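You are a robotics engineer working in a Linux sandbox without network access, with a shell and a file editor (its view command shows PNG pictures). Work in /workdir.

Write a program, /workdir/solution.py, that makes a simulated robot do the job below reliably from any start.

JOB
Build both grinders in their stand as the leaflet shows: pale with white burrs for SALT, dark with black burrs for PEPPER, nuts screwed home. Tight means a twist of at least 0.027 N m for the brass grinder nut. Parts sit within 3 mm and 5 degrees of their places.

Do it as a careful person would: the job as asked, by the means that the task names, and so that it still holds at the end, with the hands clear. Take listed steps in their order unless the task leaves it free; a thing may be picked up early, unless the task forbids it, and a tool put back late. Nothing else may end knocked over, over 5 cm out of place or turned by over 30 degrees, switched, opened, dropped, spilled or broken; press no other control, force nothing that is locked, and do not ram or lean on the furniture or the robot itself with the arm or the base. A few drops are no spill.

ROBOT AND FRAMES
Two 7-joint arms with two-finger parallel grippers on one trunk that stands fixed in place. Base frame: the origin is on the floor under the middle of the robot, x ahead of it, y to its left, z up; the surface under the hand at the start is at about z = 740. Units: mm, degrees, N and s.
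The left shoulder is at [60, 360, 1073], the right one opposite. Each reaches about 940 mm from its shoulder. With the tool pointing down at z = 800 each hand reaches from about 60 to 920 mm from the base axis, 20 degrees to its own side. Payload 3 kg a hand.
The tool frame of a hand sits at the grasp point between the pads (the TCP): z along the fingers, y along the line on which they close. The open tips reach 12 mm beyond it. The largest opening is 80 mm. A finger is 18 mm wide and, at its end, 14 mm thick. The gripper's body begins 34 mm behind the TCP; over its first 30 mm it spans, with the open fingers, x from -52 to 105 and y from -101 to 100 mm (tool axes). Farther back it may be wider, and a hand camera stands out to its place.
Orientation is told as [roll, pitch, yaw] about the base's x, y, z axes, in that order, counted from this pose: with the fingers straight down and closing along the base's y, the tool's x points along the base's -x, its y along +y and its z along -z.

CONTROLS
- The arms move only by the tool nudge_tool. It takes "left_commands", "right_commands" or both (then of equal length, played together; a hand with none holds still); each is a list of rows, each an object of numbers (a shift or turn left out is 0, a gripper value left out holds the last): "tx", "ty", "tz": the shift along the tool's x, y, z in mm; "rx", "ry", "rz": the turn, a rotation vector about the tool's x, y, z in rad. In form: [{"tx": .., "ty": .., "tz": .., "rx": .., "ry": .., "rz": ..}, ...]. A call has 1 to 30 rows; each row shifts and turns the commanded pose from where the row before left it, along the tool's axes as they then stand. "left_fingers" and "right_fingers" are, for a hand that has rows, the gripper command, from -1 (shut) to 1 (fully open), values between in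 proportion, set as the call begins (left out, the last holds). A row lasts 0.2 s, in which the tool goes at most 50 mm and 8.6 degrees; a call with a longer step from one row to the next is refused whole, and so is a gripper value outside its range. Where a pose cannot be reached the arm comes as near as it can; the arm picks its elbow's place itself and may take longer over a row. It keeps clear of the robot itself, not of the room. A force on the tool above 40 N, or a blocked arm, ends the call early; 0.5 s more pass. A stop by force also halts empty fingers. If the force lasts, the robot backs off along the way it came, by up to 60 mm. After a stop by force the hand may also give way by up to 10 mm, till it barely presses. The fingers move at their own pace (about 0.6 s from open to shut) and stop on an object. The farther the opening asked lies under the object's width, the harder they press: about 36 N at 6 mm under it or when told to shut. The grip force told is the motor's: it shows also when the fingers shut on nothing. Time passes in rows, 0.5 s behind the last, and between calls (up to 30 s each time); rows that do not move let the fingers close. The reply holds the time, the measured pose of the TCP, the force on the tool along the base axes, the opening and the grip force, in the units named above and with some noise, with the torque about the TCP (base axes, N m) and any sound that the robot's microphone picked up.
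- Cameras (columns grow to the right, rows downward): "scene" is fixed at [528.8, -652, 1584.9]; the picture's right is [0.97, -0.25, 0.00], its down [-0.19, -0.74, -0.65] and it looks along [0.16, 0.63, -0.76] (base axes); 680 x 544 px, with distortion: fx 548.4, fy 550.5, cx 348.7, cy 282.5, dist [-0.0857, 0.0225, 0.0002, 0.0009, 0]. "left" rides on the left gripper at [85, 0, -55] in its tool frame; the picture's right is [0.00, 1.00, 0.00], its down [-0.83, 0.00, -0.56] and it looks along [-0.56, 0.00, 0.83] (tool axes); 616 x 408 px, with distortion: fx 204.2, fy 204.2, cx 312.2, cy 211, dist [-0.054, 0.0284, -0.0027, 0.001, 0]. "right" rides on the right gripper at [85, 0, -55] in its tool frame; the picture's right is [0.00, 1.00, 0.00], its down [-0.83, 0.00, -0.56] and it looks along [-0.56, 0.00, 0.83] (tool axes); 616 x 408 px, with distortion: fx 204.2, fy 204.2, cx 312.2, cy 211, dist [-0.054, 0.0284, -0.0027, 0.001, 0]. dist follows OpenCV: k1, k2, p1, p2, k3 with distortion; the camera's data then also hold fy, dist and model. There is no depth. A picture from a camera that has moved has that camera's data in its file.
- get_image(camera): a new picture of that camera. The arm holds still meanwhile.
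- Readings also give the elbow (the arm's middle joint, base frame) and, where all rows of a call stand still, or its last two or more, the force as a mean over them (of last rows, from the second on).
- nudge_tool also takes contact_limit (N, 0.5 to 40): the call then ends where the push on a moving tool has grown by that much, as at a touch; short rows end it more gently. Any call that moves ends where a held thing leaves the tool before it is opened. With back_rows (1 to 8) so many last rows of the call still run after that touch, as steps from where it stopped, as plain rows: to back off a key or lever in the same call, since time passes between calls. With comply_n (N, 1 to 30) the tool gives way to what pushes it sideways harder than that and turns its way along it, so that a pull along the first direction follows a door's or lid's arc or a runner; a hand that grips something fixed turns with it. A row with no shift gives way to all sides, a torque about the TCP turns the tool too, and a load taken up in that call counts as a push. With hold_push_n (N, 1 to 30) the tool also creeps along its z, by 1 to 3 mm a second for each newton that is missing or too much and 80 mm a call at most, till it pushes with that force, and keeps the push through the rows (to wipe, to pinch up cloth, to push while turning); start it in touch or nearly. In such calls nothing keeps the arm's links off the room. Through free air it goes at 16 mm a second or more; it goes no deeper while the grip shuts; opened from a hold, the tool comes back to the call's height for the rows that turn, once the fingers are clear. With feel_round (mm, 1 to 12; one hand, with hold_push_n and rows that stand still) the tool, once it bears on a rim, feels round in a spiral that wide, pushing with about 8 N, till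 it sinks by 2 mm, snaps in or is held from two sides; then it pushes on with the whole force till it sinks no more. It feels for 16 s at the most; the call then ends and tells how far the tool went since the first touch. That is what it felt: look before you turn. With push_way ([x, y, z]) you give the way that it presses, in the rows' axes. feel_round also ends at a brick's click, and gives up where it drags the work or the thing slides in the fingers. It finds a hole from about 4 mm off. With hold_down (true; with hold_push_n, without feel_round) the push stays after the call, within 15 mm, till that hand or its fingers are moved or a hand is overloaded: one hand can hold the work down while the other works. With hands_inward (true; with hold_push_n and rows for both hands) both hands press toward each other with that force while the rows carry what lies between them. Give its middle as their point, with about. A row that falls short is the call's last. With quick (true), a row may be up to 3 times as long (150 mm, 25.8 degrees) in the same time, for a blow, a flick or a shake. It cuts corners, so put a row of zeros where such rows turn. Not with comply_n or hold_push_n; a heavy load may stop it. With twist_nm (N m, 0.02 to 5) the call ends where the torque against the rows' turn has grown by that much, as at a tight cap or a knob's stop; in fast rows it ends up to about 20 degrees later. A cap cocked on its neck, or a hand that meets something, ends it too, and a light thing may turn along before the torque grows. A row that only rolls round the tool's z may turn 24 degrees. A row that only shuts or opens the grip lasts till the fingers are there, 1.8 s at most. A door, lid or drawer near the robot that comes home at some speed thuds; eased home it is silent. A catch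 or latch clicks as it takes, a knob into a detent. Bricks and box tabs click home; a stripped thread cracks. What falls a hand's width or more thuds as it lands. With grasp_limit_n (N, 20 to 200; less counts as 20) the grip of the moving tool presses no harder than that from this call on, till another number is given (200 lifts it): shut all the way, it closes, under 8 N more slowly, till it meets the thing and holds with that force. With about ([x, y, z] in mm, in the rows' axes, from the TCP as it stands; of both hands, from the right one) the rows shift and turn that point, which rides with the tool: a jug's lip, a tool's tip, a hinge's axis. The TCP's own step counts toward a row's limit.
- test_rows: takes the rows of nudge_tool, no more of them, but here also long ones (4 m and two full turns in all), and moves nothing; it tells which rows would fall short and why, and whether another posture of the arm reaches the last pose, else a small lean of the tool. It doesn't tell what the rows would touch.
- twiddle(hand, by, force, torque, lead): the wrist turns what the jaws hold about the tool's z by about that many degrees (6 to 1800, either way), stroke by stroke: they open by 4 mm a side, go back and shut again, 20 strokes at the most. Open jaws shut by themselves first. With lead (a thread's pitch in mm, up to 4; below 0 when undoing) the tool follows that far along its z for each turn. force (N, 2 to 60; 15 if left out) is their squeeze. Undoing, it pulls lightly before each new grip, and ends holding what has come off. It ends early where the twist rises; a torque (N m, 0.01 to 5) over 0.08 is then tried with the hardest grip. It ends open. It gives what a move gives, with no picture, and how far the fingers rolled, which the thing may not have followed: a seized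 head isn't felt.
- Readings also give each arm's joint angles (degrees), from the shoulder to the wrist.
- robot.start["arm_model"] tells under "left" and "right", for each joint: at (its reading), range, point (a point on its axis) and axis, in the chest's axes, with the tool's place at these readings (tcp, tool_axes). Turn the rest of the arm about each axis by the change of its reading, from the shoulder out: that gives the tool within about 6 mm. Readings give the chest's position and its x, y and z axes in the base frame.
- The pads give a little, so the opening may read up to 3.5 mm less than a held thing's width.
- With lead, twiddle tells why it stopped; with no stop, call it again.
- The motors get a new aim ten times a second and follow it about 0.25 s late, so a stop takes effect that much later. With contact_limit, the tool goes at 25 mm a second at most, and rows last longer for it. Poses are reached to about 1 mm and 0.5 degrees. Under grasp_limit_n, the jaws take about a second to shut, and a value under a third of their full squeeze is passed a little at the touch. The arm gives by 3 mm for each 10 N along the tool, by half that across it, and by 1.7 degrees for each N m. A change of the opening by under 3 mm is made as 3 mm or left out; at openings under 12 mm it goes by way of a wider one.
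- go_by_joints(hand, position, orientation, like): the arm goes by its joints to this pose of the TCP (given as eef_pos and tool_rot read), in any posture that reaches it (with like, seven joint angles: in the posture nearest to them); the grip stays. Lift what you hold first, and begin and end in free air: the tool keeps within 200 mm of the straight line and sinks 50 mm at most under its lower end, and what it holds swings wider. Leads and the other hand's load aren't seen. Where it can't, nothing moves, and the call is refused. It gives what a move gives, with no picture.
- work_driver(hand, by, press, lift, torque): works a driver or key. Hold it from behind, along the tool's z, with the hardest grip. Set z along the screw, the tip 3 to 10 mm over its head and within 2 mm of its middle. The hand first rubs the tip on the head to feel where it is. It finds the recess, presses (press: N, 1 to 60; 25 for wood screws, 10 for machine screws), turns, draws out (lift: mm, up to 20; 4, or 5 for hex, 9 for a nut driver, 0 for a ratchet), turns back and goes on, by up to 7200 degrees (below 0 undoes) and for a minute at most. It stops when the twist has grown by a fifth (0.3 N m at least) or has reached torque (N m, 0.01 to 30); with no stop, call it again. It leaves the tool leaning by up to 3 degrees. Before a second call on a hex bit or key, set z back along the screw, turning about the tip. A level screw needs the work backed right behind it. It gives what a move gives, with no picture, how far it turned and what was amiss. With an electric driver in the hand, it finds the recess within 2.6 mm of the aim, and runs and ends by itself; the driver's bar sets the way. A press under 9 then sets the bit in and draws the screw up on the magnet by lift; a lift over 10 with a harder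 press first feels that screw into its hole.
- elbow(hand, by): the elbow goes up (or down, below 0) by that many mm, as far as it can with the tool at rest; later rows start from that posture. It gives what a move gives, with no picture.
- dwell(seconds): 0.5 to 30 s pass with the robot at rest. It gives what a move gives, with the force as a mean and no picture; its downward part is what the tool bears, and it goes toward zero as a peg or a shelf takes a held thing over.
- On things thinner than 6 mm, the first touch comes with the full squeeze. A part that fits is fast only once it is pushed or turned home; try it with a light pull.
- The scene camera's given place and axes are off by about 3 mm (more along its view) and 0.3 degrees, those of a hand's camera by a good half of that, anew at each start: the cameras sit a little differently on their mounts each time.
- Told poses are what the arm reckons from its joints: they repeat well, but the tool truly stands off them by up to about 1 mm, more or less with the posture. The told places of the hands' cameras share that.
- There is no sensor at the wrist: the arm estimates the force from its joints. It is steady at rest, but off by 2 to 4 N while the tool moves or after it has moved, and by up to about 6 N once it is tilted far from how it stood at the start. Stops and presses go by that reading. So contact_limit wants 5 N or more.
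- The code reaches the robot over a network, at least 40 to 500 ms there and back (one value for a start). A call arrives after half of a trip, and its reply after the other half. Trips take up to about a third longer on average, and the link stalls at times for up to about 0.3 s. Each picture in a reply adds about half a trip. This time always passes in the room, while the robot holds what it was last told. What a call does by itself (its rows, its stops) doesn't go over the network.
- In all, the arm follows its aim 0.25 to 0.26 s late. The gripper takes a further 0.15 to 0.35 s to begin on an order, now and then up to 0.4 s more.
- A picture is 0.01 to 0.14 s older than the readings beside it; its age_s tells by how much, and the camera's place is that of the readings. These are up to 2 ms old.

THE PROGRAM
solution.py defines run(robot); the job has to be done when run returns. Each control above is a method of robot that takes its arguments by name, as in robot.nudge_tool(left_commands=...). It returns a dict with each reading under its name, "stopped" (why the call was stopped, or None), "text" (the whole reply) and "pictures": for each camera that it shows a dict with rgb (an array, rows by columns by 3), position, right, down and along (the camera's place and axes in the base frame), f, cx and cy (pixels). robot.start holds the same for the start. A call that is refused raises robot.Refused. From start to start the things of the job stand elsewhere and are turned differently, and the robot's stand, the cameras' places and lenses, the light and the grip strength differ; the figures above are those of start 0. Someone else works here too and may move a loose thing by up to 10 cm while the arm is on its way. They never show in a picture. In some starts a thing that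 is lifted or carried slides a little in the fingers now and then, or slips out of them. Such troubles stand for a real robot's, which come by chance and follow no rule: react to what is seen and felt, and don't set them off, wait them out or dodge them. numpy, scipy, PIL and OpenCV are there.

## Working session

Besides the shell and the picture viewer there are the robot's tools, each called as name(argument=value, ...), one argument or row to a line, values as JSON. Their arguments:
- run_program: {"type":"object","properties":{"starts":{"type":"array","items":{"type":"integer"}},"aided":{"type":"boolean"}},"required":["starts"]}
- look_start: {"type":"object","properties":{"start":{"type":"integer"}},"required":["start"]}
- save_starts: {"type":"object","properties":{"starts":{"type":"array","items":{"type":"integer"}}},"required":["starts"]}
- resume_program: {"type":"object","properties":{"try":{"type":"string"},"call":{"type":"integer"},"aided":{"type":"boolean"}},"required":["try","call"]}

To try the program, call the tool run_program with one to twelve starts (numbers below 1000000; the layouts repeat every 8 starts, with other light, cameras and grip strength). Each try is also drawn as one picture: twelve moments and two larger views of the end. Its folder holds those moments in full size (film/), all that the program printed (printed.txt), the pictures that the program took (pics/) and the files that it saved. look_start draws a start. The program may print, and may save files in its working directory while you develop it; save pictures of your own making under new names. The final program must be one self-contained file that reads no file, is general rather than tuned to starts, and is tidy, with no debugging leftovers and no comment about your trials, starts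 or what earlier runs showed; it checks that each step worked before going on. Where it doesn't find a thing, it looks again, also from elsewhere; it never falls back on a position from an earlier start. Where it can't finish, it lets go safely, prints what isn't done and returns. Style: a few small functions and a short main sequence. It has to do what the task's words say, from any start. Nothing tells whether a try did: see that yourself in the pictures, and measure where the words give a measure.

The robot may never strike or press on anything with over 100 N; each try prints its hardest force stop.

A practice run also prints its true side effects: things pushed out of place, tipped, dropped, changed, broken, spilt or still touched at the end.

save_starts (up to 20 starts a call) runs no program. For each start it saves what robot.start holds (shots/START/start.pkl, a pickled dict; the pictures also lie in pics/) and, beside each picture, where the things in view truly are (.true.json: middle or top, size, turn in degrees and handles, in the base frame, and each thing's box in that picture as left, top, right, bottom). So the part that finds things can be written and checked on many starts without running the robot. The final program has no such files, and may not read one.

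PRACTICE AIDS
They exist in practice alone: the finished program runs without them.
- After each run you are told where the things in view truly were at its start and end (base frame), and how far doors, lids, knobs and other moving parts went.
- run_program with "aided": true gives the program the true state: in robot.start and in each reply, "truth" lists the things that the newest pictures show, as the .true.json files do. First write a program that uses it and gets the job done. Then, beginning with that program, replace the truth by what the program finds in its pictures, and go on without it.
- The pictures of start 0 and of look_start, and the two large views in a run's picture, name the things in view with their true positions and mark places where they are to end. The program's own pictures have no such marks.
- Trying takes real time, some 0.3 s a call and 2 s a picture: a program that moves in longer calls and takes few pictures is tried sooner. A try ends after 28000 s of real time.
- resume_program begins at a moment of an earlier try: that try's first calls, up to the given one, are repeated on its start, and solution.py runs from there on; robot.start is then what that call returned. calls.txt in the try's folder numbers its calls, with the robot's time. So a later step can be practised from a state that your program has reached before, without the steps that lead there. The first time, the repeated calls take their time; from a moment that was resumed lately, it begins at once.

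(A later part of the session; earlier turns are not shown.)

```bash
cd /workdir && cat dev/job.py | sed -n 330,600p; cat dev/tail.py; cat dev/harness.py
```

```text
    def carry_out(self):
        self.pick()
        if not self.to_table:
            return self.install()
        self.set_down(self.put)
        self.let_go()
        self.bench.loose[self.key] = self.part_at(self.put)
        self.bench.inspect(self.key)

    def give_up(self):
        """Sets the part down where it was, if the hand still has it, and clears the hand."""
        if self.arm.holds(self.width, self.width - 3) and np.linalg.norm(self.arm.pose - self.take) > 3:
            with contextlib.suppress(Trouble):
                self.set_down(self.take)
        self.let_go()
        self.bench.loose.pop(self.key, None)


def best_first(options):
    return sorted(options, key=lambda option: -option[0])


def plan_fitting(bench, key):
    """A carry that takes a standing part straight to its grinder, if there is one."""
    (kind, i), lie = key, bench.loose[key]
    part, opening = PARTS[kind], PARTS[kind].width + 16
    seat = upright(bench.pocket(i), part.seat if kind == 'crown' else part.stop)
    round_part, round_seat = bench.surroundings(key), bench.obstacles(key, i)

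    def roomy_poses(arm, lie, lean, obstacles):
        above = part.tips + 12 * np.cos(np.radians(lean)) + 9 * np.sin(np.radians(lean))
        poses = {angle: arm.facing(shifted(lie, z=above), angle, lean) for angle in range(-20, 200, 10)}
        rooms = {angle: arm.room(pose, opening, obstacles) for angle, pose in poses.items()}
        return best_first((room - abs(angle) / 50, poses[angle]) for angle, room in rooms.items() if room > 0)[:3]

    for arm in bench.arms_for(lie):
        options = []
        for lean in range(part.leans[0], part.leans[2] + 1, 5):
            takes, puts = roomy_poses(arm, lie, lean, round_part), roomy_poses(arm, seat, lean, round_seat)
            for (a, take), (b, put) in itertools.product(takes, puts):
                ends = [arm.facing(shifted(put, z=37), angle, lean) for angle in (min(SWEEP), max(SWEEP)) if kind == 'crown']
                if arm.spans(*ends):
                    options.append((min(a, b) + (a + b) / 10 - abs(lean - part.leans[1]) / 12, take, put, ends))
        for _, take, put, ends in best_first(options)[:60]:
            carry = Carry(bench, arm, key, take, upright(lie, lie[2], take[3]), part.width, opening)
            if carry.aim(put, False, *ends):
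                return carry


def grasps(bench, arm, key):
    """The ways to take a part across its axis however it lies, as (merit, carry). The jaws line up a slender part."""
    kind, lie = key[0], bench.loose[key]
    up, own, others = slanted(*lie[3:])[:, 2], columns(kind, lie), bench.surroundings(key)
    most_skew = 0.45 if size(kind)[1] > 3 * size(kind)[0] else 0.1
    for height, angle, lean in itertools.product(GRIPS[kind], range(-20, 280, 10), range(-35, 51, 5)):
        point = lie[:3] + height * up
        take = arm.facing(np.r_[point[:2], max(point[2], TABLE + 1.5 + depth(lean))], angle, lean)
        ahead, skew, _ = up @ turn(take[3])
        if abs(skew) < most_skew and take[2] - point[2] < 13:
            width = 2 * max(radius for radius, level in sections(kind) if abs(level - height) < 8)
            opening = min(80, (width + 20 * abs(skew)) / np.sqrt(1 - skew ** 2) + 10)
            if arm.room(take, opening, own) > 0 and (room := arm.room(take, opening, others)) > 0:
                angles = take[3], np.degrees(np.arctan2(ahead, up[2]))
                lined_up = np.r_[point - height * slanted(*angles)[:, 2], angles]
                merit = min(room, 8) - 12 * abs(skew) - (take[2] - point[2]) / 4 - abs(lean - 10) / 40 - angle / 200
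                merit -= abs(height - size(kind)[1] / 2) / 12
                yield merit, Carry(bench, arm, key, take, lined_up, width, opening)


def landings(bench, carry, tilt):
    """The hand's poses that put a part down at this tilt on a free spot; a shaft can only stand in its foot."""
    arm, obstacles = carry.arm, bench.surroundings(carry.key)
    if carry.kind == 'shaft' and tilt == 0:
        poses = [carry.hand_at(arm.facing(bench.seat(*carry.key), angle, 0)) for angle in range(100, 270, 10)]
        rooms = [(arm.room(pose, carry.opening, obstacles) - abs(k - 8) / 5, pose) for k, pose in enumerate(poses)]
        yield from [pose for room, pose in best_first(rooms) if room > 3]
        return
    for spot, angle in itertools.product(bench.free_spots(arm, carry.key), (90, 60, 120, 30, 150, 0, 180)):
        lie = resting(carry.kind, spot, arm.bearing(spot) + arm.sign * angle, tilt)
        pose, body = carry.hand_at(lie), columns(carry.kind, lie)
        pose[2] = max(pose[2], TABLE + 1.5 + depth(pose[4]))
        if (gaps(body * [1, 1, 0, 0], obstacles) - body[:, 2]).min() > 20 and arm.room(pose, carry.width + 14, obstacles) > 8:
            yield pose


def plan_rescue(bench, key):
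    """A carry that stands a part up, or turns it part of the way, or at least takes it to a free spot."""
    options = []
    for rank, arm in enumerate(bench.arms_for(bench.loose[key])):
        for merit, carry in grasps(bench, arm, key):
            now = carry.slant - carry.take[4]
            tilts = (94, -94) if carry.kind == 'shaft' else (0, 7, -7, 14, -14, 90, -90, 97, -97, 104, -104, now)
            if carry.kind == 'shaft' and -60 <= carry.slant <= -35 and carry.hold[2] < -100:
                options.append((merit - 6 * rank, carry, 0))
            for tilt in tilts:
                pose = carry.hand_at(resting(carry.kind, np.zeros(2), 0, tilt))
                fall = max(0, TABLE + 1.5 + depth(pose[4]) - pose[2])
                if fall < 4 and -55 < pose[4] < 62:
                    options.append((merit - 6 * rank - fall / 2 - abs(tilt) / 4, carry, tilt))
    for _, carry, tilt in best_first(options)[:40]:
        for put in itertools.islice(landings(bench, carry, tilt), 3):
            if carry.aim(put, carry.kind != 'shaft' or tilt != 0):
                return carry


def plan_next(bench, key):
    """The next carry on the way to fitting a part: its own, or one that clears a neighbour away."""
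    def distance(other):
        body = columns(key[0], bench.loose[key])
        return (gaps(body * [1, 1, 0, 0], columns(other[0], bench.loose[other])) - body[:, 2]).min()

    if bench.loose[key][4] == 0 and (carry := plan_fitting(bench, key)):
        return carry
    for other in sorted(bench.loose, key=distance)[:4]:
        if distance(other) < 50 and (other[0] != 'shaft' or bench.loose[other][4]) and (carry := plan_rescue(bench, other)):
            return carry
    raise Trouble(f'no hand gets at the {key[0]} for {NAMES[key[1]]}')


def fit_part(bench, kind, i):
    """Puts one part in its place; after a mishap it looks the table over and starts anew."""
    for _ in range(10):
        if (kind, i) in bench.missing():
            bench.survey()
        if kind in bench.built[i]:
            return
        if (kind, i) not in bench.loose:
            raise Trouble(f'the {kind} for {NAMES[i]} is not in sight')
        carry = plan_next(bench, (kind, i))
        say('PLAN', carry.key, carry.arm.side, carry.take, carry.put, 'table' * carry.to_table, carry.hold, round(carry.slant))  #D
        try:
            carry.carry_out()
        except Trouble as trouble:
            print(f'The {carry.kind} for {NAMES[carry.i]}: {trouble}')
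            say('!! TROUBLE', trouble)  #D
            carry.give_up()
            bench.survey()
    if kind not in bench.built[i]:
        raise Trouble(f'the {kind} for {NAMES[i]} could not be fitted')


@contextlib.contextmanager
def crown_held(arm, axis, heading):
    """Holds the crown from the side, with the fingers pointing along heading, so that the shaft cannot turn."""
    pose = np.r_[axis[:2], 872, heading + 180 * arm.sign, -84]
    along = np.r_[frame(*pose[3:])[:, 2], 0, 0]
    before = pose - 98 * along
    arm.travel(at_height(arm.home, ALOFT), width=78)
    arm.swing_to(at_height(before, ALOFT), [95, 90, -75, 80, -40, 40, 95])
    try:
        arm.move(before, 25)
        v = arm.look(); note('side', arm, Key('crown', 0), *locate([v], 'crown', upright(axis, 853), [4 * X, 4 * Y], 4))  #D
        arm.settle(pose - 43 * along)
        arm.move(pose - 8 * along, 6, contact_limit=7)
        arm.grip(0, grasp_limit_n=20)
        say('     holds', arm.pose, arm.width, arm.read('gripper_force'), arm.read('joint angles'))  #D
        if not arm.holds(PARTS['crown'].width):
            raise Trouble('the crown is not held')
        yield
    finally:
        arm.grip(78, grasp_limit_n=200)
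        arm.move(before, 15)
        arm.move(at_height(before, ALOFT), 25)
        arm.swing_to(at_height(arm.home, ALOFT), [0, 0, 0, 125, 0, 45, -180])


def turn_nut(arm, pose):
    """Turns the nut stroke by stroke until it is tight twice running. A leaning hand makes short strokes."""
    stroke = 150 if pose[4] < 4 else 50
    stops = 0
    for _ in range(3600 // stroke):
        arm.roll_to(pose, -stroke / 2 - arm.sign * (stroke - 50) / 2)
        stopped = arm.call('twiddle', hand=arm.side, by=stroke, lead=0.8, torque=0.07)
        note_nut(arm, _, stopped)  #D
        stops = stops + 1 if 'twist' in stopped else 0
        if stops == 2:
            return arm.roll_to(pose, 0)
    raise Trouble('it does not come tight')


def screw_down(arm, pose):
    """Brings the hand round the nut, screws it down, and looks whether it has sunk onto the crown."""
    above = at_height(pose, 1040) + (0, 0, 0, 0, 10)
    try:
        arm.travel(above, width=34)
        arm.settle(at_height(pose, HIGH))
        arm.lower(pose[2], 3)
        lie, quality = locate([arm.look()], 'nut', upright(pose, PARTS['nut'].seat), [3 * X, 3 * Y])
        note('nut', arm, None, lie, quality)  #D
        say('     centre', lie[:2] - pose[:2])  #D
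        if quality < 0.3:
            raise Trouble('it is not on the shaft')
        turn_nut(arm, np.r_[lie[:2], pose[2:]])
        lie, quality = locate([arm.look()], 'nut', shifted(lie, z=-3), [5 * Z])
        note('done', arm, None, lie, quality)  #D
        say('     nut at', lie[2])  #D
        if lie[2] > PARTS['nut'].seat - 2.5:
            raise Trouble('it is not down on the crown')
    finally:
        arm.grip(34)
        arm.rise()
        arm.move(above, 25)
        arm.travel(at_height(arm.home, above[2]))
        arm.park()


def screw_home(bench, i):
    """One hand holds the crown while the other screws the nut down."""
    arm, helper = bench.arms_for(bench.pocket(i))
    bench.make_room_for(arm)
    bearing = arm.bearing(bench.pocket(i))
    arm.travel(arm.facing(np.r_[(bench.pocket(i) - 60 * turn(bearing)[:, 0])[:2], HIGH], 0, 15), width=34)
    view = arm.look()
    note('nutaxis', arm)  #D
    bench.sight_stand([view])
    axis = bench.axis(view, i)
    arm.park()
    poses = [arm.facing(np.r_[axis[:2], 911], 30, lean) for lean in range(32)]
    to_other = (bench.yaw + 180 * i - bearing + 180) % 360 - 180
    with crown_held(helper, axis, bearing + to_other - np.clip(to_other, -90, 90)):
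        screw_down(arm, next((pose for pose in poses if arm.spans(pose)), poses[-1]))
    bench.tight[i] = True


def close_grinder(bench, i):
    """Puts the nut on and screws it home; after a mishap it looks where the nut is and starts anew."""
    for _ in range(3):
        fit_part(bench, 'nut', i)
        try:
            return screw_home(bench, i)
        except Trouble as trouble:
            print(f'The nut for {NAMES[i]}: {trouble}')
            say('!! TROUBLE', trouble)  #D
            if not bench.fitted('nut', i):
                bench.built[i].remove('nut')


def build(bench):
    bench.survey()
    for kind in ('foot', 'shaft', 'ring', 'spring', 'body', 'crown'):
        for i in (1, 0) if kind == 'body' else (0, 1):
            fit_part(bench, kind, i)
    for i in (0, 1):
        close_grinder(bench, i)


def run(robot):
    bench = Bench(robot)
    try:
        build(bench)
    except (Trouble, robot.Refused) as trouble:
        print('Stopped:', trouble)
    for arm in bench.arms:
        with contextlib.suppress(Trouble, robot.Refused):
            arm.park()
    for name, built, tight in zip(NAMES, bench.built, bench.tight):
        missing = [f'{kind} not fitted' for kind in PARTS if kind not in built] + ['nut not tight'] * (not tight)
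        print(f'{name}:', ', '.join(missing) or 'built')


import pickle
np.set_printoptions(precision=1, suppress=True, linewidth=200)
LOG = []; CLOCK = [0]
TRUE = {'foot':['grinder foot']*2,'shaft':['white burr shaft','black burr shaft'],'ring':['white burr ring','black burr ring'],'spring':['grinder spring']*2,'body':['pale grinder body','dark grinder body'],'crown':['pale grinder crown','dark grinder crown'],'nut':['brass grinder nut']*2}
SEEN = []; SHOTS = [0]
def say(*a):
    with open('dev.txt', 'a') as f: print(f'{CLOCK[0]:.0f}', *a, file=f)
def trace(arm, c, a):
    r = arm.readings; CLOCK[0] = r['t']
    if r['stopped'] and not ('contact_limit' in a and 'as much as was asked' in r['stopped']) and c != 'twiddle': say('     !! stop', c, r['stopped'][:150])
    for l in r['text'].split('\n'):
        if 'sound' in l.lower() or 'heard' in l.lower(): say('     !! sound', l[:120])
def truly(truth, name, near):
    c = [t for t in truth or [] if t['name'] == name]
    return min(c, key=lambda t: np.linalg.norm(np.subtract(t['centre'][:2], near[:2]))) if c else None
def note(tag, arm, carry=None, lie=None, q=None, slid=None, better=None):
    e = dict(tag=tag, side=arm.side, truth=arm.truth, pose=arm.pose, axes=arm.axes, width=arm.width, t=CLOCK[0], lie=lie, q=q, slid=slid, better=better, n=SHOTS[0] - 1)
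    if carry: e.update(kind=carry.kind, i=carry.i)
    if isinstance(carry, Carry): e.update(hold=carry.hold.copy(), slant=carry.slant)
    LOG.append(e); pickle.dump(LOG, open('log.pkl', 'wb')); SEEN[:] = arm.truth or []
    if lie is None: return
    kind = carry.kind if carry else 'nut'; m = middle_of(kind, lie)
    t = truly(arm.truth, TRUE[kind][carry.i if carry else 0], m)
    s = f'   {tag} q {q:.2f} w {arm.width}' + (f' tilt {lie[4]:.1f}' if abs(lie[4]) > 1.5 else '')
    if slid is not None and better > q + 0.04: s += f' slid {(slid - lie)[:3]} q {better:.2f} !! SLID'
    if t:
        err = m - t['centre']
        s += f" err {err} t{t['tilt']}" + ' !! OFF' * bool(np.linalg.norm(err) > 4 or abs(t['tilt'] - abs(lie[4])) > 5)
    say(s)
def note_lie(key, lie, q, n):
    m = middle_of(key[0], lie); t = truly(SEEN, TRUE[key[0]][key[1]], m)
    say('   INSPECT', key, m, lie[3:], f'q {q:.2f} views {n}', t and f"err {m - t['centre']} true tilt {t['tilt']}")
def note_survey(bench, q):
    T = [t for e in LOG[-12:] for t in e['truth'] or []]
    errs = {k: round(float(np.linalg.norm(np.subtract(t['centre'][:2], middle_of(k[0], b)[:2]))), 1) for k, b in bench.loose.items() if (t := truly(T, TRUE[k[0]][k[1]], middle_of(k[0], b)))}
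    say('SURVEY stand', bench.middle, round(bench.yaw, 1), round(q, 2), 'max err', max(errs.values(), default=0), 'clutter', len(bench.clutter), *[f'!! MISSING {k}' for k in bench.missing()], *[f'!! WRONG {k} {v}' for k, v in errs.items() if v > 5])
def note_stand(bench, middle, yaw, q):
    say('     stand', (middle - bench.middle)[:2], round(yaw - bench.yaw, 1), round(q, 2))
def note_axis(carry, axis):
    t = truly(SEEN, 'grinder foot', axis)
    if t and carry.kind != 'foot': say('     axis-foot', axis[:2] - t['centre'][:2])
def note_nut(arm, k, stopped):
    r = arm.readings; s = ''
    if (k % 8 == 0 or stopped) and arm.truth:
        arm.look(); note('turn', arm); n = truly(SEEN, 'brass grinder nut', arm.pose)
        c = min([t for t in SEEN if 'crown' in t['name']], key=lambda t: np.linalg.norm(np.subtract(t['centre'][:2], arm.pose[:2])), default=None)
        s = f"nut {n and (n['centre'], n['yaw'], n['tilt'], n['foot_top_z'])} crown {c and (c['centre'], c['yaw'], c['tilt'])}"
    if s or stopped: say('     twiddle', k, r.get('fingers rolled'), stopped and stopped[:40], arm.pose[:3], s)
class Key(NamedTuple):
    kind: str
    i: int
DROPS = []; RNG = np.random.default_rng(0)
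def maybe_drop(c):
    if c.key in DROPS and not c.to_table:
        DROPS.remove(c.key); h = RNG.uniform(60, 120); say('!! TEST DROP', c.key, round(h))
        c.arm.move(shifted(c.take, z=h), 25); c.arm.play(c.arm.rows([c.arm.pose + [RNG.uniform(-25, 5), RNG.uniform(-20, 20), 0, 0, RNG.uniform(*((-30, -5) if c.take[4] > 30 else (5, 30)))]]) + [{}]); c.arm.nudge([{}], c.width + 4); c.arm.nudge([{}], c.width + 14)
        raise Trouble('test drop')
def build(bench):
    global RNG
    RNG = np.random.default_rng(int(bench.arms[0].robot.start['pictures']['left']['rgb'].sum()))
    keys = [(k, i) for k in KINDS for i in (0, 1)]
    DROPS[:] = [keys[n] for n in RNG.permutation(len(keys))[:NDROPS]]; say('DROPS', DROPS)
    bench.survey(); alive = [0, 1]; bench.fitted('foot', 0)
    for kind in list(PARTS)[:LAST]:
        for i in (1, 0) if kind == 'body' else (0, 1):
            if i in alive:
                try: close_grinder(bench, i) if kind == 'nut' else fit_part(bench, kind, i)
                except Trouble as t:
                    say('!! DEAD', kind, i, t); print('DEAD', kind, i, t); alive.remove(i)
                    for k in PARTS:
                        if (k, i) in bench.missing(): bench.built[i].append(k) if False else GIVEN.append((k, i))
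GIVEN = []
_missing = Bench.missing
Bench.missing = lambda self: [k for k in _missing(self) if k not in GIVEN]
```

```bash
cd /workdir && cat dev/see.py
```

```text
import contextlib
import functools
import itertools
from typing import NamedTuple

import cv2
import numpy as np
from scipy.spatial.transform import Rotation

TABLE = 740.0
X, Y, Z, ROLL, PITCH, YAW = np.eye(6)


class Part(NamedTuple):
    """How a part is handled. The heights are those of its underside."""
    width: float  # where it is gripped
    tips: float  # how far above its underside the fingertips are
    entry: float  # where it meets what it goes onto
    stop: float  # how far down a straight push takes it
    seat: float  # where it ends
    leans: tuple  # least, best and greatest lean of the hand


PARTS = {
    'foot': Part(54, 9.5, 762, 754, 754, (0, 10, 45)),
    'shaft': Part(7, 104, 770, 759, 759, (0, 25, 45)),
    'ring': Part(34, 3.5, 902, 862, 770, (0, 20, 40)),
    'spring': Part(14, 4.5, 902, 860, 785, (0, 20, 40)),
    'body': Part(50, 70, 776, 770, 770, (45, 45, 45)),
    'crown': Part(52, 9, 902, 890, 853, (0, 15, 40)),
    'nut': Part(20, 3.5, 902, 897.5, 897.5, (0, 15, 40)),
}

# For a part that has fallen over: the tilts at which it can lie, and the heights along it where it can be gripped.
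RESTS = {
    'foot': (0, 90, 180), 'shaft': (60, 70, 80, 87, 94, 102), 'ring': (0, 90), 'spring': (0, 90), 'body': (0, 92, 180),
    'crown': (0, 39, 60, 90, 115, 138, 180), 'nut': (0, 46, 89, 180),
}
GRIPS = {
    'foot': (9,), 'shaft': (45, 65, 85, 105, 120), 'ring': (9, 13), 'spring': (11, 15), 'body': (10, 51, 80),
    'crown': (22,), 'nut': (8, 11),
}

# Half sections of the round parts: (radius, height), up the outside and down the bore.
PROFILE = {
    'foot': [(27, 0), (27, 16), (21, 16), (21, 22), (18, 22), (18, 16), (5, 16), (5, 0)],
    'shaft': [(4, 0), (4, 14), (12, 14), (7.4, 29), (3.8, 29), (3.8, 131), (3, 131), (3, 142), (0, 142), (0, 0)],
    'ring': [(16.6, 0), (16.6, 18), (13.2, 18), (13.2, 0)],
    'spring': [(7, 0), (7, 22), (5.4, 22), (5.4, 0)],
    'body': [(27, 0), (27, 19), (21.5, 46), (21.5, 57), (25, 80), (24.5, 90), (12.5, 90), (12.5, 30), (23, 20), (23, 0)],
    'crown': [(11, 0), (11, 7), (20.5, 7), (26.7, 17.7), (26.7, 27), (23.8, 32), (14.4, 39), (4.5, 39), (3.7, 0)],
    'nut': [(5.5, 0), (5.5, 4.5), (9.7, 4.5), (9.7, 14.2), (5.5, 17), (0, 17), (0, 9), (3, 9), (3, 0)],
}
POCKET = [(39, 0), (39, 22), (27.5, 22), (27.5, 14), (0, 14), (0, 0)]
POCKETS = np.array([(-50, 0, 0), (50, 0, 0)])

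# Colours against the table top: (lightness, warmth, yellowness).
TINT = {
    'table': (-0.15, -0.02, 0), 'stand': (0.09, 0.34, -0.01), 'block': (-0.4, 0.92, 0.04), 'steel': (0.02, 0.25, -0.03),
    'white': (0.25, 0.3, -0.01), 'black': (-1.9, -0.1, -0.02), 'dusky': (-1.15, 0.15, -0.03),
    'pale': (-0.05, 0.75, 0.05), 'dark': (-0.85, 0.65, -0.07), 'brass': (-0.2, 1.2, 0.24),
}

# How each part looks from above: rings of (inner radius, outer radius, colour).
LOOKS = {
    'foot': 2 * [[(7, 25, 'steel'), (20, 26, 'solid'), (30, 35, 'table')]],
    'shaft': [[(0, 9, burr), (16, 22, 'block')] for burr in ('white', 'dusky')],
    'ring': [[(13, 16, 'white'), (0, 8, 'dusky'), (20, 25, 'table')], [(0, 12, 'black'), (20, 25, 'table')]],
    'spring': 2 * [[(0, 5, 'dusky'), (9, 15, 'table')]],
    'body': [[(0, 22, wood), (22, 27, 'solid'), (31, 36, 'table')] for wood in ('pale', 'dark')],
    'crown': [[(0, 22, wood), (22, 27, 'solid'), (30, 35, 'table')] for wood in ('pale', 'dark')],
    'nut': 2 * [[(0, 7, 'brass'), (13, 18, 'table')]],
}
CELL = 2.0
GRID = np.stack(np.meshgrid(np.arange(560, 1060, CELL), np.arange(-540, 540, CELL), TABLE, indexing='ij'), -1)[:, :, 0]


def turn(degrees):
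    return Rotation.from_euler('z', degrees, degrees=True).as_matrix()


def slanted(heading, tilt):
    """Axes whose z is tilted toward heading. A lie is [x, y, z, heading, tilt] of a part's underside and axis."""
    return Rotation.from_euler('ZY', [heading, tilt], degrees=True).as_matrix()


def upright(place, height, heading=0):
    return np.r_[place[:2], height, heading, 0]


def size(kind):
    """Radius and height of a part."""
    return np.max(PROFILE[kind], axis=0)


def middle_of(kind, lie):
    return lie[:3] + slanted(*lie[3:])[:, 2] * size(kind)[1] / 2


def resting(kind, spot, heading, tilt):
    """The lie of a part on the table with its middle over spot."""
    lie = np.array([0, 0, TABLE - (PROFILE[kind] @ slanted(0, abs(tilt))[2, ::2]).min(), heading, tilt])
    lie[:2] = spot[:2] - middle_of(kind, lie)[:2]
    return lie


@functools.cache
def sections(kind):
    """(radius, height) at short steps up the outside of a part."""
    outside = np.array(PROFILE[kind][:np.argmax(PROFILE[kind], axis=0)[1] + 1], float)
    return np.vstack([np.linspace(a, b, int((b - a)[1] / 6) + 2) for a, b in itertools.pairwise(outside)])


def columns(kind, lie, least=0):
    """Upright cylinders (x, y, radius, top) that cover a part, or its sections of at least this radius."""
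    axes = slanted(*lie[3:])
    radius, height = sections(kind)[sections(kind)[:, 0] >= least].T
    narrow = np.maximum(radius * abs(axes[2, 2]), 3)
    side = np.linspace(-1, 1, 11)[:, None] * (radius - narrow)
    x, y, z = np.moveaxis(lie[:3] + side[..., None] * axes[:, 1] + height[:, None] * axes[:, 2], -1, 0)
    top = z + abs(axes[2, 0]) * np.sqrt(radius ** 2 - side ** 2)
    return np.unique(np.stack([x, y, narrow + 0 * x, top], -1).reshape(-1, 4).round(1), axis=0)


def gaps(points, obstacles):
    """How far each point is from the nearest of the upright cylinders (x, y, radius, top)."""
    beside = np.hypot(points[:, :1] - obstacles[:, 0], points[:, 1:2] - obstacles[:, 1]) - obstacles[:, 2]
    return np.maximum(beside, points[:, 2:3] - obstacles[:, 3]).min(1, initial=np.inf)


def hand_boxes(opening):
    """Fingertips, finger bases, palm, fittings, camera and wrist as (low, high) corners in the tool frame."""
    gap = opening / 2
    finger = np.array([[(-10, gap, -8), (9, gap + 14, 12)], [(-11, gap + 6, -34), (11, gap + 27, -8)]])
    rest = [[(-22, -103, -65), (22, 103, -34)], [(-31, -103, -103), (31, 103, -65)], [(-52, -17, -73), (-28, 17, -37)],
            [(78, -15, -78), (110, 15, -43)], [(30, -6, -90), (80, 6, -60)], [(-45, -92, -175), (45, 92, -103)],
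            [(-75, -75, -260), (75, 75, -175)]]
    return np.vstack([finger, np.sort(finger * [1, -1, 1], axis=1), rest])


class View:
    """A picture of a hand camera, with the place of the hand that took it."""

    def __init__(self, picture, tcp, axes, opening, offset):
        self.picture, self.tcp, self.axes, self.opening = picture, tcp, axes, opening
        self.eye = np.array(picture['position']) + axes @ offset
        self.screens = []  # level discs (x, y, z, radius) that hide what lies behind them
        self.frame = np.array([picture['right'], picture['down'], picture['along']])
        image = cv2.GaussianBlur(picture['rgb'].astype(np.float32), (0, 0), 0.6) + 3
        blueness = image[..., 2] / image[..., 0]
        self.image = image / np.median(image[blueness >= np.quantile(blueness, 0.7)], axis=0)

    def project(self, points):
        p, (k1, k2, p1, p2, k3) = self.picture, self.picture['dist']
        local = (points - self.eye) @ self.frame.T
        x, y = np.moveaxis(local[..., :2] / np.maximum(local[..., 2:], 1), -1, 0)
        r2 = x * x + y * y
        bend = 1 + r2 * (k1 + r2 * (k2 + r2 * k3)) + 2 * (p1 * y + p2 * x)
        return np.stack([(x * bend + p2 * r2) * p['f'] + p['cx'], (y * bend + p1 * r2) * p['fy'] + p['cy']], -1)

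    def shows(self, points):
        """Which points lie in the picture, and not behind the fingers, the palm or one of the screens."""
        pixels = self.project(points)
        seen = ((pixels > 4) & (pixels < np.array(self.image.shape[1::-1]) - 5)).all(-1)
        eye, ray = (self.eye - self.tcp) @ self.axes, (points - self.eye) @ self.axes + 1e-9
        for low, high in hand_boxes(self.opening)[:5]:
            a, b = (low - self.opening / 40 - eye) / ray, (high + self.opening / 40 - eye) / ray
            seen &= np.minimum(a, b).max(-1).clip(0) > np.maximum(a, b).min(-1).clip(max=1)
        for *middle, radius in self.screens:
            share = (middle[2] - self.eye[2]) / (points[..., 2:] - self.eye[2])
            seen &= np.linalg.norm(self.eye + share * (points - self.eye) - middle, axis=-1) > radius
        return seen

    def colour(self, pixels):
        return cv2.remap(self.image, pixels.astype(np.float32), None, cv2.INTER_LINEAR)

    def tint(self, points):
        mix = [[1 / 3, 1, -0.5], [1 / 3, 0, 1], [1 / 3, -1, -0.5]]
        return np.log(self.colour(self.project(points)).clip(0.01)) @ mix


def likeness(tints, name):
    spread = np.add((0.45, 0.12, 0.07), 0.12 * np.abs(TINT[name]))
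    return np.exp(-0.5 * (((tints - TINT[name]) / spread) ** 2).sum(-1))


def segments(*corners):
    """Edge samples (point, direction) along a chain of straight lines."""
    edges = []
    for a, b in itertools.pairwise(np.array(corners, float)):
        length = np.linalg.norm(b - a)
        along = np.arange(0.5, length, max(1.2, length / 60))[:, None] / length
        edges.append(np.c_[a + along * (b - a), 0 * along + (b - a) / length])
    return np.vstack(edges)


def creases(profile, eye):
    """Edge samples (point, direction) on the silhouette and the sharp rims of a round part, as seen from eye."""
    shape = np.array([profile[-1], *profile, profile[0]], float)
    angle = np.linspace(0, 2 * np.pi, 72, endpoint=False)
    outward = np.c_[np.cos(angle), np.sin(angle), 0 * angle]
    around = np.cross([0, 0, 1], outward)
    points = shape[:, :1, None] * outward + shape[:, 1:, None] * [0, 0, 1]
    normal = np.cross(around, np.diff(points, axis=0))
    normal /= np.linalg.norm(normal, axis=-1, keepdims=True)
    facing = ((eye - points[:-1]) * normal).sum(-1) > 0
    sharp = (normal[1:] * normal[:-1]).sum(-1) < 0.78
    thinned = np.arange(72) % np.where(shape[1:-1, :1] < 0.4 * shape[:, 0].max(), 2, 1) == 0
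    i, j = np.nonzero(thinned & ((facing[1:] != facing[:-1]) | (facing[1:] & sharp)))
    sides = [segments(*points[k + 1:k + 3, n]) for k, n in np.argwhere(facing[1:] != np.roll(facing[1:], 1, 1))]
    edges = np.vstack([np.c_[points[i + 1, j], around[j]], *sides])
    return edges[edges[:, :2].any(1)]


def outline(profiles, eye):
    """The edge samples that eye can see of round parts on one axis."""
    edges = np.vstack([creases(profile, eye) for profile in profiles])
    solid = np.zeros((400, 80), np.uint8)
    for profile in profiles:
        cv2.fillPoly(solid, [np.int32(2 * np.array(profile) + 0.5)], 1)
    ray = eye - edges[:, :3]
    path = edges[:, :3] + np.arange(1, 90)[:, None, None] * ray / np.linalg.norm(ray, axis=1)[:, None]
    cells = np.float32(2 * np.dstack([np.hypot(path[..., 0], path[..., 1]), path[..., 2]]))
    return edges[~cv2.remap(cv2.erode(solid, np.ones((3, 3))), cells, None, cv2.INTER_NEAREST).any(0)]


def contrast(view, edges, base, moves, soft=0.25):
    """For each small move (shift, turn) of the edges about base, how plainly the picture shows each edge sample."""
    if len(edges) < 10:
        return np.zeros((len(moves), 0))
    run = view.project(base + edges[:, :3] + edges[:, 3:]) - view.project(base + edges[:, :3])
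    across = 0.8 * run[:, ::-1] * [1, -1] / np.linalg.norm(run, axis=1)[:, None]
    turned = edges[:, :3] @ Rotation.from_rotvec(-moves[:, 3:], degrees=True).as_matrix()
    pixels = view.project(base + turned + moves[:, None, :3])
    step = np.linalg.norm(view.colour(pixels + across) - view.colour(pixels - across), axis=-1)
    return step / (step + soft)


def search(score, ways, steps):
    """The best mix of the given ways, each used between -1 and 1 times, and its score."""
    grid = np.array(list(itertools.product(np.linspace(-1, 1, 2 * steps + 1), repeat=len(ways)))) @ ways
    near = np.array(list(itertools.product((0, -1, 1), repeat=len(ways)))) @ ways / steps
    best = grid[score(grid).argmax()]
    for size in 0.7 ** np.arange(2, 10):
        values = score(best + size * near)
        best = best + size * near[values.argmax()]
    return best, values.max()


def fit(views, edges_for, base, ways, steps=8):
    """The move that lays a thing's edges best on the pictures, and how well (0 to 1)."""
    models = [(view, edges_for(view.eye - base)) for view in views]
    models = [(view, edges[view.shows(base + edges[:, :3])]) for view, edges in models]

    def score(moves):
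        marks = np.hstack([contrast(view, edges, base, moves) for view, edges in models])
        return marks.sum(1) / max(marks.shape[1], 40)

    return search(score, np.array(ways), steps)


def part_edges(kind, lie, eye):
    """The edge samples of a part that eye can see, both counted from the part's middle."""
    axes, half = slanted(*lie[3:]), Z * size(kind)[1] / 2
    return (outline([PROFILE[kind]], eye @ axes + half[:3]) - half) @ np.kron(np.eye(2), axes.T)


def locate(views, kind, lie, ways, steps=8):
    """How a part lies, looked for round lie in the given ways (X is along its heading), and the fit."""
    middle, headed = middle_of(kind, lie), np.kron(np.eye(2), turn(lie[3]))
    move, quality = fit(views, functools.partial(part_edges, kind, lie), middle, ways @ headed.T, steps)
    lie = lie + np.r_[0, 0, 0, move @ YAW, move @ headed @ PITCH]
    lie[:3] += middle + move[:3] - middle_of(kind, lie)
    return lie, quality


def examine(views, kind, spot, heading):
    """Tries all the ways in which a part can rest at spot, and returns the best lie and its fit."""
    def evidence(found):
        lie, quality = found
        return (quality - 0.2) * sum(len(part_edges(kind, lie, view.eye - middle_of(kind, lie))) for view in views) ** 0.5

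    length = size(kind)[1]
    turns = range(0, 360, 15) if length < 50 else (-8, 0, 8, 172, 180, 188)
    lies = [resting(kind, spot, heading + angle, tilt) for tilt in RESTS[kind] for angle in (turns if tilt % 180 else [0])]
    rough = sorted((locate(views, kind, lie, [max(7, length / 7) * X, 7 * Y, 5 * YAW], 3) for lie in lies), key=evidence)
    slid = [locate(views, kind, lie, [np.r_[slanted(0, lie[4])[:, 2], 0, 0, 0] * length / 3], 20) for lie, _ in rough[-6:]]
    lie, quality = max((locate(views, kind, lie, [2 * X, 2 * Y, 2 * Z, 3 * PITCH, 3 * YAW], 1) for lie, _ in slid), key=evidence)
    return resting(kind, middle_of(kind, lie), 0, 0) if abs(lie[4]) < 20 else lie, quality


def camera_offset(view):
    """How far the camera sits off its told place, in the tool frame, from where it sees the finger pads."""
    pad = np.array([(8.5, 2, 9.3), (8.5, 9.5, 9.3), (8.5, 9.5, -4.8), (-10.6, 9.5, -4.8), (-10.6, 0, -4.8)])
    pad[:, 1] += view.opening / 2
    edges = np.vstack([segments(*(pad * [1, side, 1]) @ view.axes.T) for side in (1, -1)])
    move, _ = search(lambda moves: contrast(view, edges, view.tcp, moves, 0.6).mean(1), 7 * np.array([X, Y, Z]), 9)
    return -move[:3] @ view.axes


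def plan_view(views, height):
    """A level cut through the things from straight above: a map for each colour, and for where there is anything."""
    layers, cells = [], GRID + (0, 0, height)
    for view in views:
        ray = cells - view.eye
        seen = view.shows(cells) & (np.hypot(ray[..., 0], ray[..., 1]) < -1.05 * ray[..., 2])
        layers.append(np.where(seen[..., None], view.tint(cells), np.nan))
    layers = np.ma.masked_invalid(layers)
    tints, hidden = np.ma.median(layers, axis=0).filled(0), likeness(layers, 'table') < 0.3
    plan = {name: likeness(tints, name) for name in TINT}
    plan['hidden'] = hidden.mean(0).filled(0)  # the share of the pictures that do not show bare table
    plan['solid'] = 1.0 * (plan['hidden'] == 1)
    plan['table'] = 1 - plan['solid']
    return plan


def covered(obstacles, margin):
    """The map of the cells that lie within margin of the upright cylinders."""
    mask = np.zeros(GRID.shape[:2])
    for x, y, radius, _ in np.int32((obstacles + (-GRID[0, 0, 0], -GRID[0, 0, 1], margin, 0)) / CELL + 0.5).tolist():
        cv2.circle(mask, (y, x), radius, 1, -1)
    return mask


def match(plan, patches):
    """How well each cell fits the middle of a pattern of (mask, colour) patches."""
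    return np.prod([cv2.filter2D(plan[tint], -1, mask / mask.sum()).clip(0) for mask, tint in patches], axis=0)


def stack_edges(kinds, eye):
    """The edge samples of a pocket of the stand with these parts in their places."""
    edges = outline([POCKET] + [np.add(PROFILE[kind], (0, PARTS[kind].seat - TABLE)) for kind in kinds], eye)
    return edges[np.hypot(edges[:, 0], edges[:, 1]) < 30]


def shows_last(view, pocket, kinds):
    """Whether the last of these parts is in a pocket: its edges must be plainer than those that it would hide."""
    move, _ = fit([view], functools.partial(stack_edges, kinds), pocket, [2.5 * X, 2.5 * Y, 1.5 * Z], 2)
    stacks = [stack_edges(stack, view.eye - pocket) for stack in (kinds, kinds[:-1])]
    full, bare = (edges[view.shows(pocket + edges[:, :3])] for edges in stacks)
    apart = np.linalg.norm(full[:, None, :3] - bare[:, :3], axis=-1) > 0.5
    own, hidden = (contrast(view, edges, pocket, move[None]).sum() / max(len(edges), 1)
                   for edges in (full[apart.all(1)], bare[apart.all(0)]))
    say('   shows', kinds[-1], f'{own:.2f} {hidden:.2f}', '!! ABSENT' * bool(own <= max(hidden, 0.28)))  #D
    return own > max(hidden, 0.28)


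def fit_stand(views, middle, yaw, built):
    """The stand's middle and direction, from its rim and from what is built in its pockets, and the fit."""
    rim = segments(*[turn(yaw) @ (105 * u, 44 * v, 22) for u, v in ((1, 1), (-1, 1), (-1, -1), (1, -1), (1, 1))])
    pockets = POCKETS @ turn(yaw).T

    def edges_for(eye):
        return np.vstack([rim] + [stack_edges(kinds, eye - at) + np.r_[at, 0, 0, 0] for kinds, at in zip(built, pockets)])

    move, quality = fit(views, edges_for, middle, [6 * X, 6 * Y, 3 * YAW], 4)
    return middle + move[:3], yaw + move[5], quality


def find_stand(views, plan, built):
    """The stand's middle, the direction from its SALT pocket (white dot) to its PEPPER pocket, and the fit."""
    cells = np.stack(np.mgrid[-64:65, -64:65], -1) * CELL
    found = []
    for yaw in range(0, 180, 4):
        u, v = np.moveaxis(abs(cells @ turn(yaw)[:2, :2]), -1, 0)
        beyond = np.maximum(u - 105, v - 44)
        score = match(plan, [((beyond < -2) & (np.hypot(u - 50, v) > 31), 'stand'), (abs(beyond - 7) < 4, 'table')])
        found.append((score.max(), yaw, score.argmax()))
    _, yaw, cell = max(found)
    middle, yaw, _ = fit_stand(views, GRID.reshape(-1, 3)[cell], yaw, [[], []])

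    def marks(yaw):
        dots = middle + np.array([[(-92, -31, 22), (92, -31, 22)]]) @ turn(yaw).T
        return np.median([view.tint(dots)[0, :, 0] @ [1, -1] for view in views if view.shows(dots).all()] or 0)

    return fit_stand(views, middle, max((yaw, yaw - 180), key=marks), built)


def nearest(views, place, count=4):
    return sorted(views, key=lambda view: np.linalg.norm(view.eye - place[:3]))[:count]


def peaks(score, least):
    """The cells of the highest peaks of a map."""
    for _ in range(4):
        cell = np.unravel_index(score.argmax(), score.shape)
        if score[cell] > least:
            yield cell
        score = score * (np.linalg.norm(GRID - GRID[cell], axis=-1) > 25)


def seen_standing(views, plan, kind, i):
    """The likeliest places where a part stands, as (merit, lie)."""
    radius = np.hypot(*np.mgrid[-22:23, -22:23]) * CELL
    score = match(plan, [((radius >= inner) & (radius <= outer), tint) for inner, outer, tint in LOOKS[kind][i]])
    for cell in peaks(score, 0.14):
        lie = upright(GRID[cell], TABLE + 7 * (kind == 'shaft'))
        lie, quality = locate(nearest(views, lie), kind, lie, [7 * X, 7 * Y], 5)
        if quality > 0.38:
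            yield quality * score[cell], lie


def seen_lying(views, plan, known, kind, i):
    """The likeliest places where a part lies, outside the map of what is known, as (merit, lie)."""
    fresh = (plan['hidden'] - known).clip(0)
    maps = {'colour': plan[LOOKS[kind][i][0][2]], 'fresh': fresh, 'free': 1 - fresh}
    cells, scores = np.mgrid[-42:43, -42:43, :1].reshape(3, -1).T * CELL, []
    for heading in range(0, 360, 6):
        lie = resting(kind, np.zeros(2), heading, 90)
        whole, bulk = (gaps(cells, columns(kind, lie, least)).reshape(85, 85) for least in (0, size(kind)[0] / 2))
        scores.append(match(maps, [(bulk < 0, 'colour'), (whole < 0, 'fresh'), (abs(whole - 9) < 3, 'free')]))
    score, heading = np.max(scores, axis=0), 6 * np.argmax(scores, axis=0)
    for cell in peaks(score, 0.04):
        lie, quality = examine(nearest(views, GRID[cell]), kind, GRID[cell], heading[cell])
        if quality > 0.35:
            yield quality * score[cell], lie


def gone(view, kind, lie):
    """Whether the picture plainly shows bare table where a part was."""
    radius, height = max(PROFILE[kind])
    points = lie[:3] + [slanted(*lie[3:]) @ turn(angle) @ (0.7 * radius, 0, height) for angle in range(0, 360, 15)]
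    ray = lie[:3] - view.eye
    plain = np.hypot(*ray[:2]) < -ray[2] and view.shows(points).all()
    return plain and (likeness(view.tint(points[None]), 'table') > 0.4).mean() > 0.65


def present(views, kind, lie, span=2):
    """Whether the pictures show a part in this lie."""
    views = nearest(views, lie)
    return locate(views, kind, lie, [span * X, span * Y, span * Z], 2)[1] > 0.33 and not gone(views[0], kind, lie)
```

```bash
cd /workdir && grep -nE '!!|PLAN|INSPECT' runs/029_start17/dev.txt | cut -c1-260 | head -40; echo ------; grep -nE '!!|PLAN|INSPECT' runs/029_start22/dev.txt | cut -c1-260 | head -70
```

```text
3:58    shows foot 0.17 0.62 !! ABSENT
4:58 PLAN ('foot', 0) left [665.6 178.6 762.9 -16.7  10. ] [783.4  44.2 776.9 -23.6  10. ]  [  0.    0.  -22.9] 10
9:76 !! TEST DROP ('foot', 0) 75
10:82 !! TROUBLE test drop
11:171    INSPECT ('foot', 0) [698.8 159.3 751. ] [0. 0.] q 0.46 views 6 err [-0.2  0.3  0. ] true tilt 0
13:171 PLAN ('foot', 0) left [698.8 159.3 762.9   2.6  10. ] [783.1  44.1 776.9 -23.6  10. ]  [  0.    0.  -22.9] 10
24:225 PLAN ('foot', 1) right [ 626.1 -187.1  762.9   17.    10. ] [735.1 -44.  776.9  25.1  10. ]  [  0.    0.  -22.9] 10
56:423 !! TROUBLE the right hand does not get to [617. -99. 789.]
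57:465 SURVEY stand [760.1   0.  740. ] -118.4 0.46 max err 2.3 clutter 628 !! MISSING ('foot', 1)
58:488 !! DEAD foot 1 the right hand does not get to [618. -99. 789.]
59:488 PLAN ('shaft', 0) right [ 856.7 -280.8  865.7   15.7   25. ] [783.9  44.  877.7  29.2  25. ]  [   0.     0.  -118.7] 25
64:505 !! TEST DROP ('shaft', 0) 91
65:510 !! TROUBLE test drop
66:606    INSPECT ('shaft', 0) [ 764.4 -332.5  750.1] [236.1  93. ] q 0.51 views 6 err [1.4 2.5 2.1] true tilt 94
68:606 PLAN ('shaft', 0) right [ 756.6 -344.1  753.5 -118.7    0. ] [ 789.2 -414.   753.7  -93.1   -1. ] table [  4.1   0.  -84.8] 93
72:682    INSPECT ('shaft', 0) [ 790.1 -399.6  749.9] [-93.   92.7] q 0.46 views 4 err [0.1 3.4 1.9] true tilt 94
73:682 PLAN ('shaft', 0) right [ 788.3 -433.5  757.1 -275.8   35. ] [ 776.3   39.8  863.6 -150.8  -57.7]  [  -8.8   -0.  -104.6] -58
78:716 !! TROUBLE the right hand does not get to [ 711.    3. 1030.]
79:834    INSPECT ('shaft', 0) [ 791.5 -399.9  750.1] [264.2  93.4] q 0.50 views 6 err [0.5 3.1 2.1] true tilt 94
81:834 PLAN ('shaft', 0) right [ 788.  -433.7  757.1 -275.8   35. ] [ 776.2   39.6  863.5 -150.8  -58.4]  [  -9.     0.  -104.5] -58
86:870 !! TROUBLE the right hand does not get to [ 711.    3. 1029.]
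87:989    INSPECT ('shaft', 0) [ 792.4 -399.3  750.1] [264.9  93.4] q 0.49 views 6 err [0.4 3.7 2.1] true tilt 94
89:989 PLAN ('shaft', 0) right [ 789.4 -433.1  757.1 -275.7   35. ] [ 775.9   39.7  863.5 -150.8  -58.4]  [  -9.    -0.  -104.5] -58
94:1020 !! TROUBLE the right hand does not get to [ 710.    3. 1029.]
95:1143    INSPECT ('shaft', 0) [ 793.4 -398.6  750. ] [264.1  93.1] q 0.50 views 6 err [0.4 2.4 2. ] true tilt 94
97:1143 PLAN ('shaft', 0) right [ 789.9 -432.4  757.1 -275.7   35. ] [ 776.2   40.   863.5 -150.8  -58.1]  [  -8.9    0.  -104.5] -58
102:1177 !! TROUBLE the right hand does not get to [ 711.    3. 1030.]
103:1297    INSPECT ('shaft', 0) [ 793.2 -398.8  749.8] [264.4  93.1] q 0.49 views 6 err [0.2 3.2 1.8] true tilt 94
105:1297 PLAN ('shaft', 0) right [ 789.9 -432.6  757.1 -275.7   35. ] [ 775.9   39.8  863.5 -150.8  -58.1]  [  -9.1    0.  -104.5] -58
110:1329 !! TROUBLE the right hand does not get to [ 710.    3. 1030.]
111:1450    INSPECT ('shaft', 0) [ 794.6 -399.5  749.8] [263.8  93.6] q 0.49 views 6 err [0.6 2.5 1.8] true tilt 94
113:1450 PLAN ('shaft', 0) right [ 790.9 -433.2  757.1 -275.7   35. ] [ 775.7   39.5  863.4 -150.8  -58.6]  [  -9.4    0.  -104.4] -59
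118:1486 !! TROUBLE the right hand does not get to [ 710.    3. 1029.]
119:1605    INSPECT ('shaft', 0) [ 794.9 -399.8  750. ] [264.5  93. ] q 0.49 views 6 err [0.9 3.2 2. ] true tilt 94
121:1605 PLAN ('shaft', 0) right [ 791.6 -433.6  757.1 -275.7   35. ] [ 776.    39.4  863.5 -150.8  -58. ]  [  -8.9    0.  -104.5] -58
126:1640 !! TROUBLE the right hand does not get to [ 711.    3. 1030.]
127:1758    INSPECT ('shaft', 0) [ 794.7 -399.3  750. ] [264.3  93.2] q 0.50 views 6 err [0.7 2.7 2. ] true tilt 94
129:1758 PLAN ('shaft', 0) right [ 791.3 -433.1  757.1 -275.7   35. ] [ 776.1   39.7  863.5 -150.8  -58.2]  [  -9.     0.  -104.5] -58
134:1792 !! TROUBLE the right hand does not get to [ 711.    3. 1029.]
135:1917    INSPECT ('shaft', 0) [ 795.1 -399.1  749.7] [264.3  93.5] q 0.49 views 6 err [0.1 2.9 1.7] true tilt 94
------
3:67    shows foot 0.30 0.40 !! ABSENT
4:67 PLAN ('foot', 0) left [682.7  98.2 763.4  27.2  15. ] [806.1   3.7 777.4 -25.5  15. ]  [  0.    0.  -23.4] 15
15:124 PLAN ('foot', 1) left [651.5 -42.3 764.4 -34.2  30. ] [795.2 -96.3 778.4 -41.8  30. ]  [  0.    0.  -24.4] 30
26:178 PLAN ('shaft', 0) right [ 898.3 -235.5  865.7   18.4   25. ] [806.4   3.4 877.7  26.   25. ]  [   0.     0.  -118.7] 25
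31:200 !! TEST DROP ('shaft', 0) 77
32:206      !! sound heard: thud
33:208 !! TROUBLE test drop
34:319    INSPECT ('shaft', 0) [ 827.7 -269.2  759. ] [197.8 102.3] q 0.53 views 6 err [2.7 0.8 1. ] true tilt 102
36:319 PLAN ('shaft', 0) right [ 796.1 -279.4  757.1   26.3   45. ] [ 801.3    1.2  862.9 -154.   -57.5]  [  -5.2   -0.  -103.9] -57
44:375    entry q 0.50 w 5.3 err [ 0.4 -0.  -4. ] t1 !! OFF
50:402 PLAN ('shaft', 1) right [ 899.  -165.7  865.7   13.    25. ] [795.9 -96.8 877.7  19.7  25. ]  [   0.     0.  -118.7] 25
64:456 PLAN ('ring', 0) left [621.8 223.3 757.9 -13.7  20. ] [804.9   3.1 879.9 -25.6  20. ]  [  0.    0.  -17.9] 20
69:474 !! TEST DROP ('ring', 0) 73
70:481 !! TROUBLE test drop
71:581    INSPECT ('ring', 0) [649.  229.2 749. ] [0. 0.] q 0.66 views 6 err [-0.   1.2  0. ] true tilt 0
73:581 PLAN ('ring', 0) left [649.  229.2 757.9 -22.5  20. ] [805.1   3.2 879.9 -25.6  20. ]  [  0.    0.  -17.9] 20
84:636      !! sound heard: thud
86:653 PLAN ('ring', 1) right [ 600.8 -199.5  757.4   -3.5   15. ] [794.9 -96.4 879.4  19.7  15. ]  [  0.    0.  -17.4] 15
91:672 !! TEST DROP ('ring', 1) 101
92:678      !! sound heard: thud
93:679 !! TROUBLE test drop
94:778    INSPECT ('ring', 1) [ 658.3 -223.2  749. ] [0. 0.] q 0.44 views 6 err [ 0.3 -0.2  0. ] true tilt 0
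96:778 PLAN ('ring', 1) right [ 658.3 -223.2  757.9  -47.1   20. ] [795.  -96.1 879.9  19.8  20. ]  [  0.    0.  -17.9] 20
108:844 PLAN ('spring', 0) left [777.  209.2 757.9   8.1  10. ] [804.9   2.8 877.9 -25.6  10. ]  [  0.    0.  -17.9] 10
120:908 PLAN ('spring', 1) right [ 730.9 -219.7  756.5   11.8    0. ] [795.5 -96.3 876.5  19.7   0. ]  [  0.    0.  -16.5] 0
123:921      !! stop nudge_tool stopped in row 1 (right hand): the force on the tool passed its limit at 40 N (the readings are from after the stop); the commanded pose is now the me
133:969 PLAN ('body', 1) left [837.7 167.8 824.8 -13.9  45. ] [795.3 -96.6 854.8   8.2  45. ]  [  0.    0.  -84.8] 45
147:1024 PLAN ('body', 0) left [887.1 311.4 824.8  -3.4  45. ] [805.3   3.5 854.8 -25.6  45. ]  [  0.    0.  -84.8] 45
161:1073 PLAN ('crown', 0) left [694.6 193.  762.9 -14.7  15. ] [805.9   3.5 875.9 -25.5  15. ]  [  0.    0.  -22.9] 15
166:1096    target q 0.52 w 50.8 slid [ 0.6 -0.2  0.5] q 0.58 !! SLID err [-0.7  1.6  0.3] t0
176:1139 PLAN ('crown', 1) right [ 684.2 -277.1  762.9    7.6   15. ] [795.2 -95.6 875.9  19.8  15. ]  [  0.    0.  -22.9] 15
194:1214 !! DEAD nut 0 the right hand does not get to [ 580. -400. 1000.]
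195:1214 !! DEAD nut 1 no hand gets at the nut for PEPPER
```

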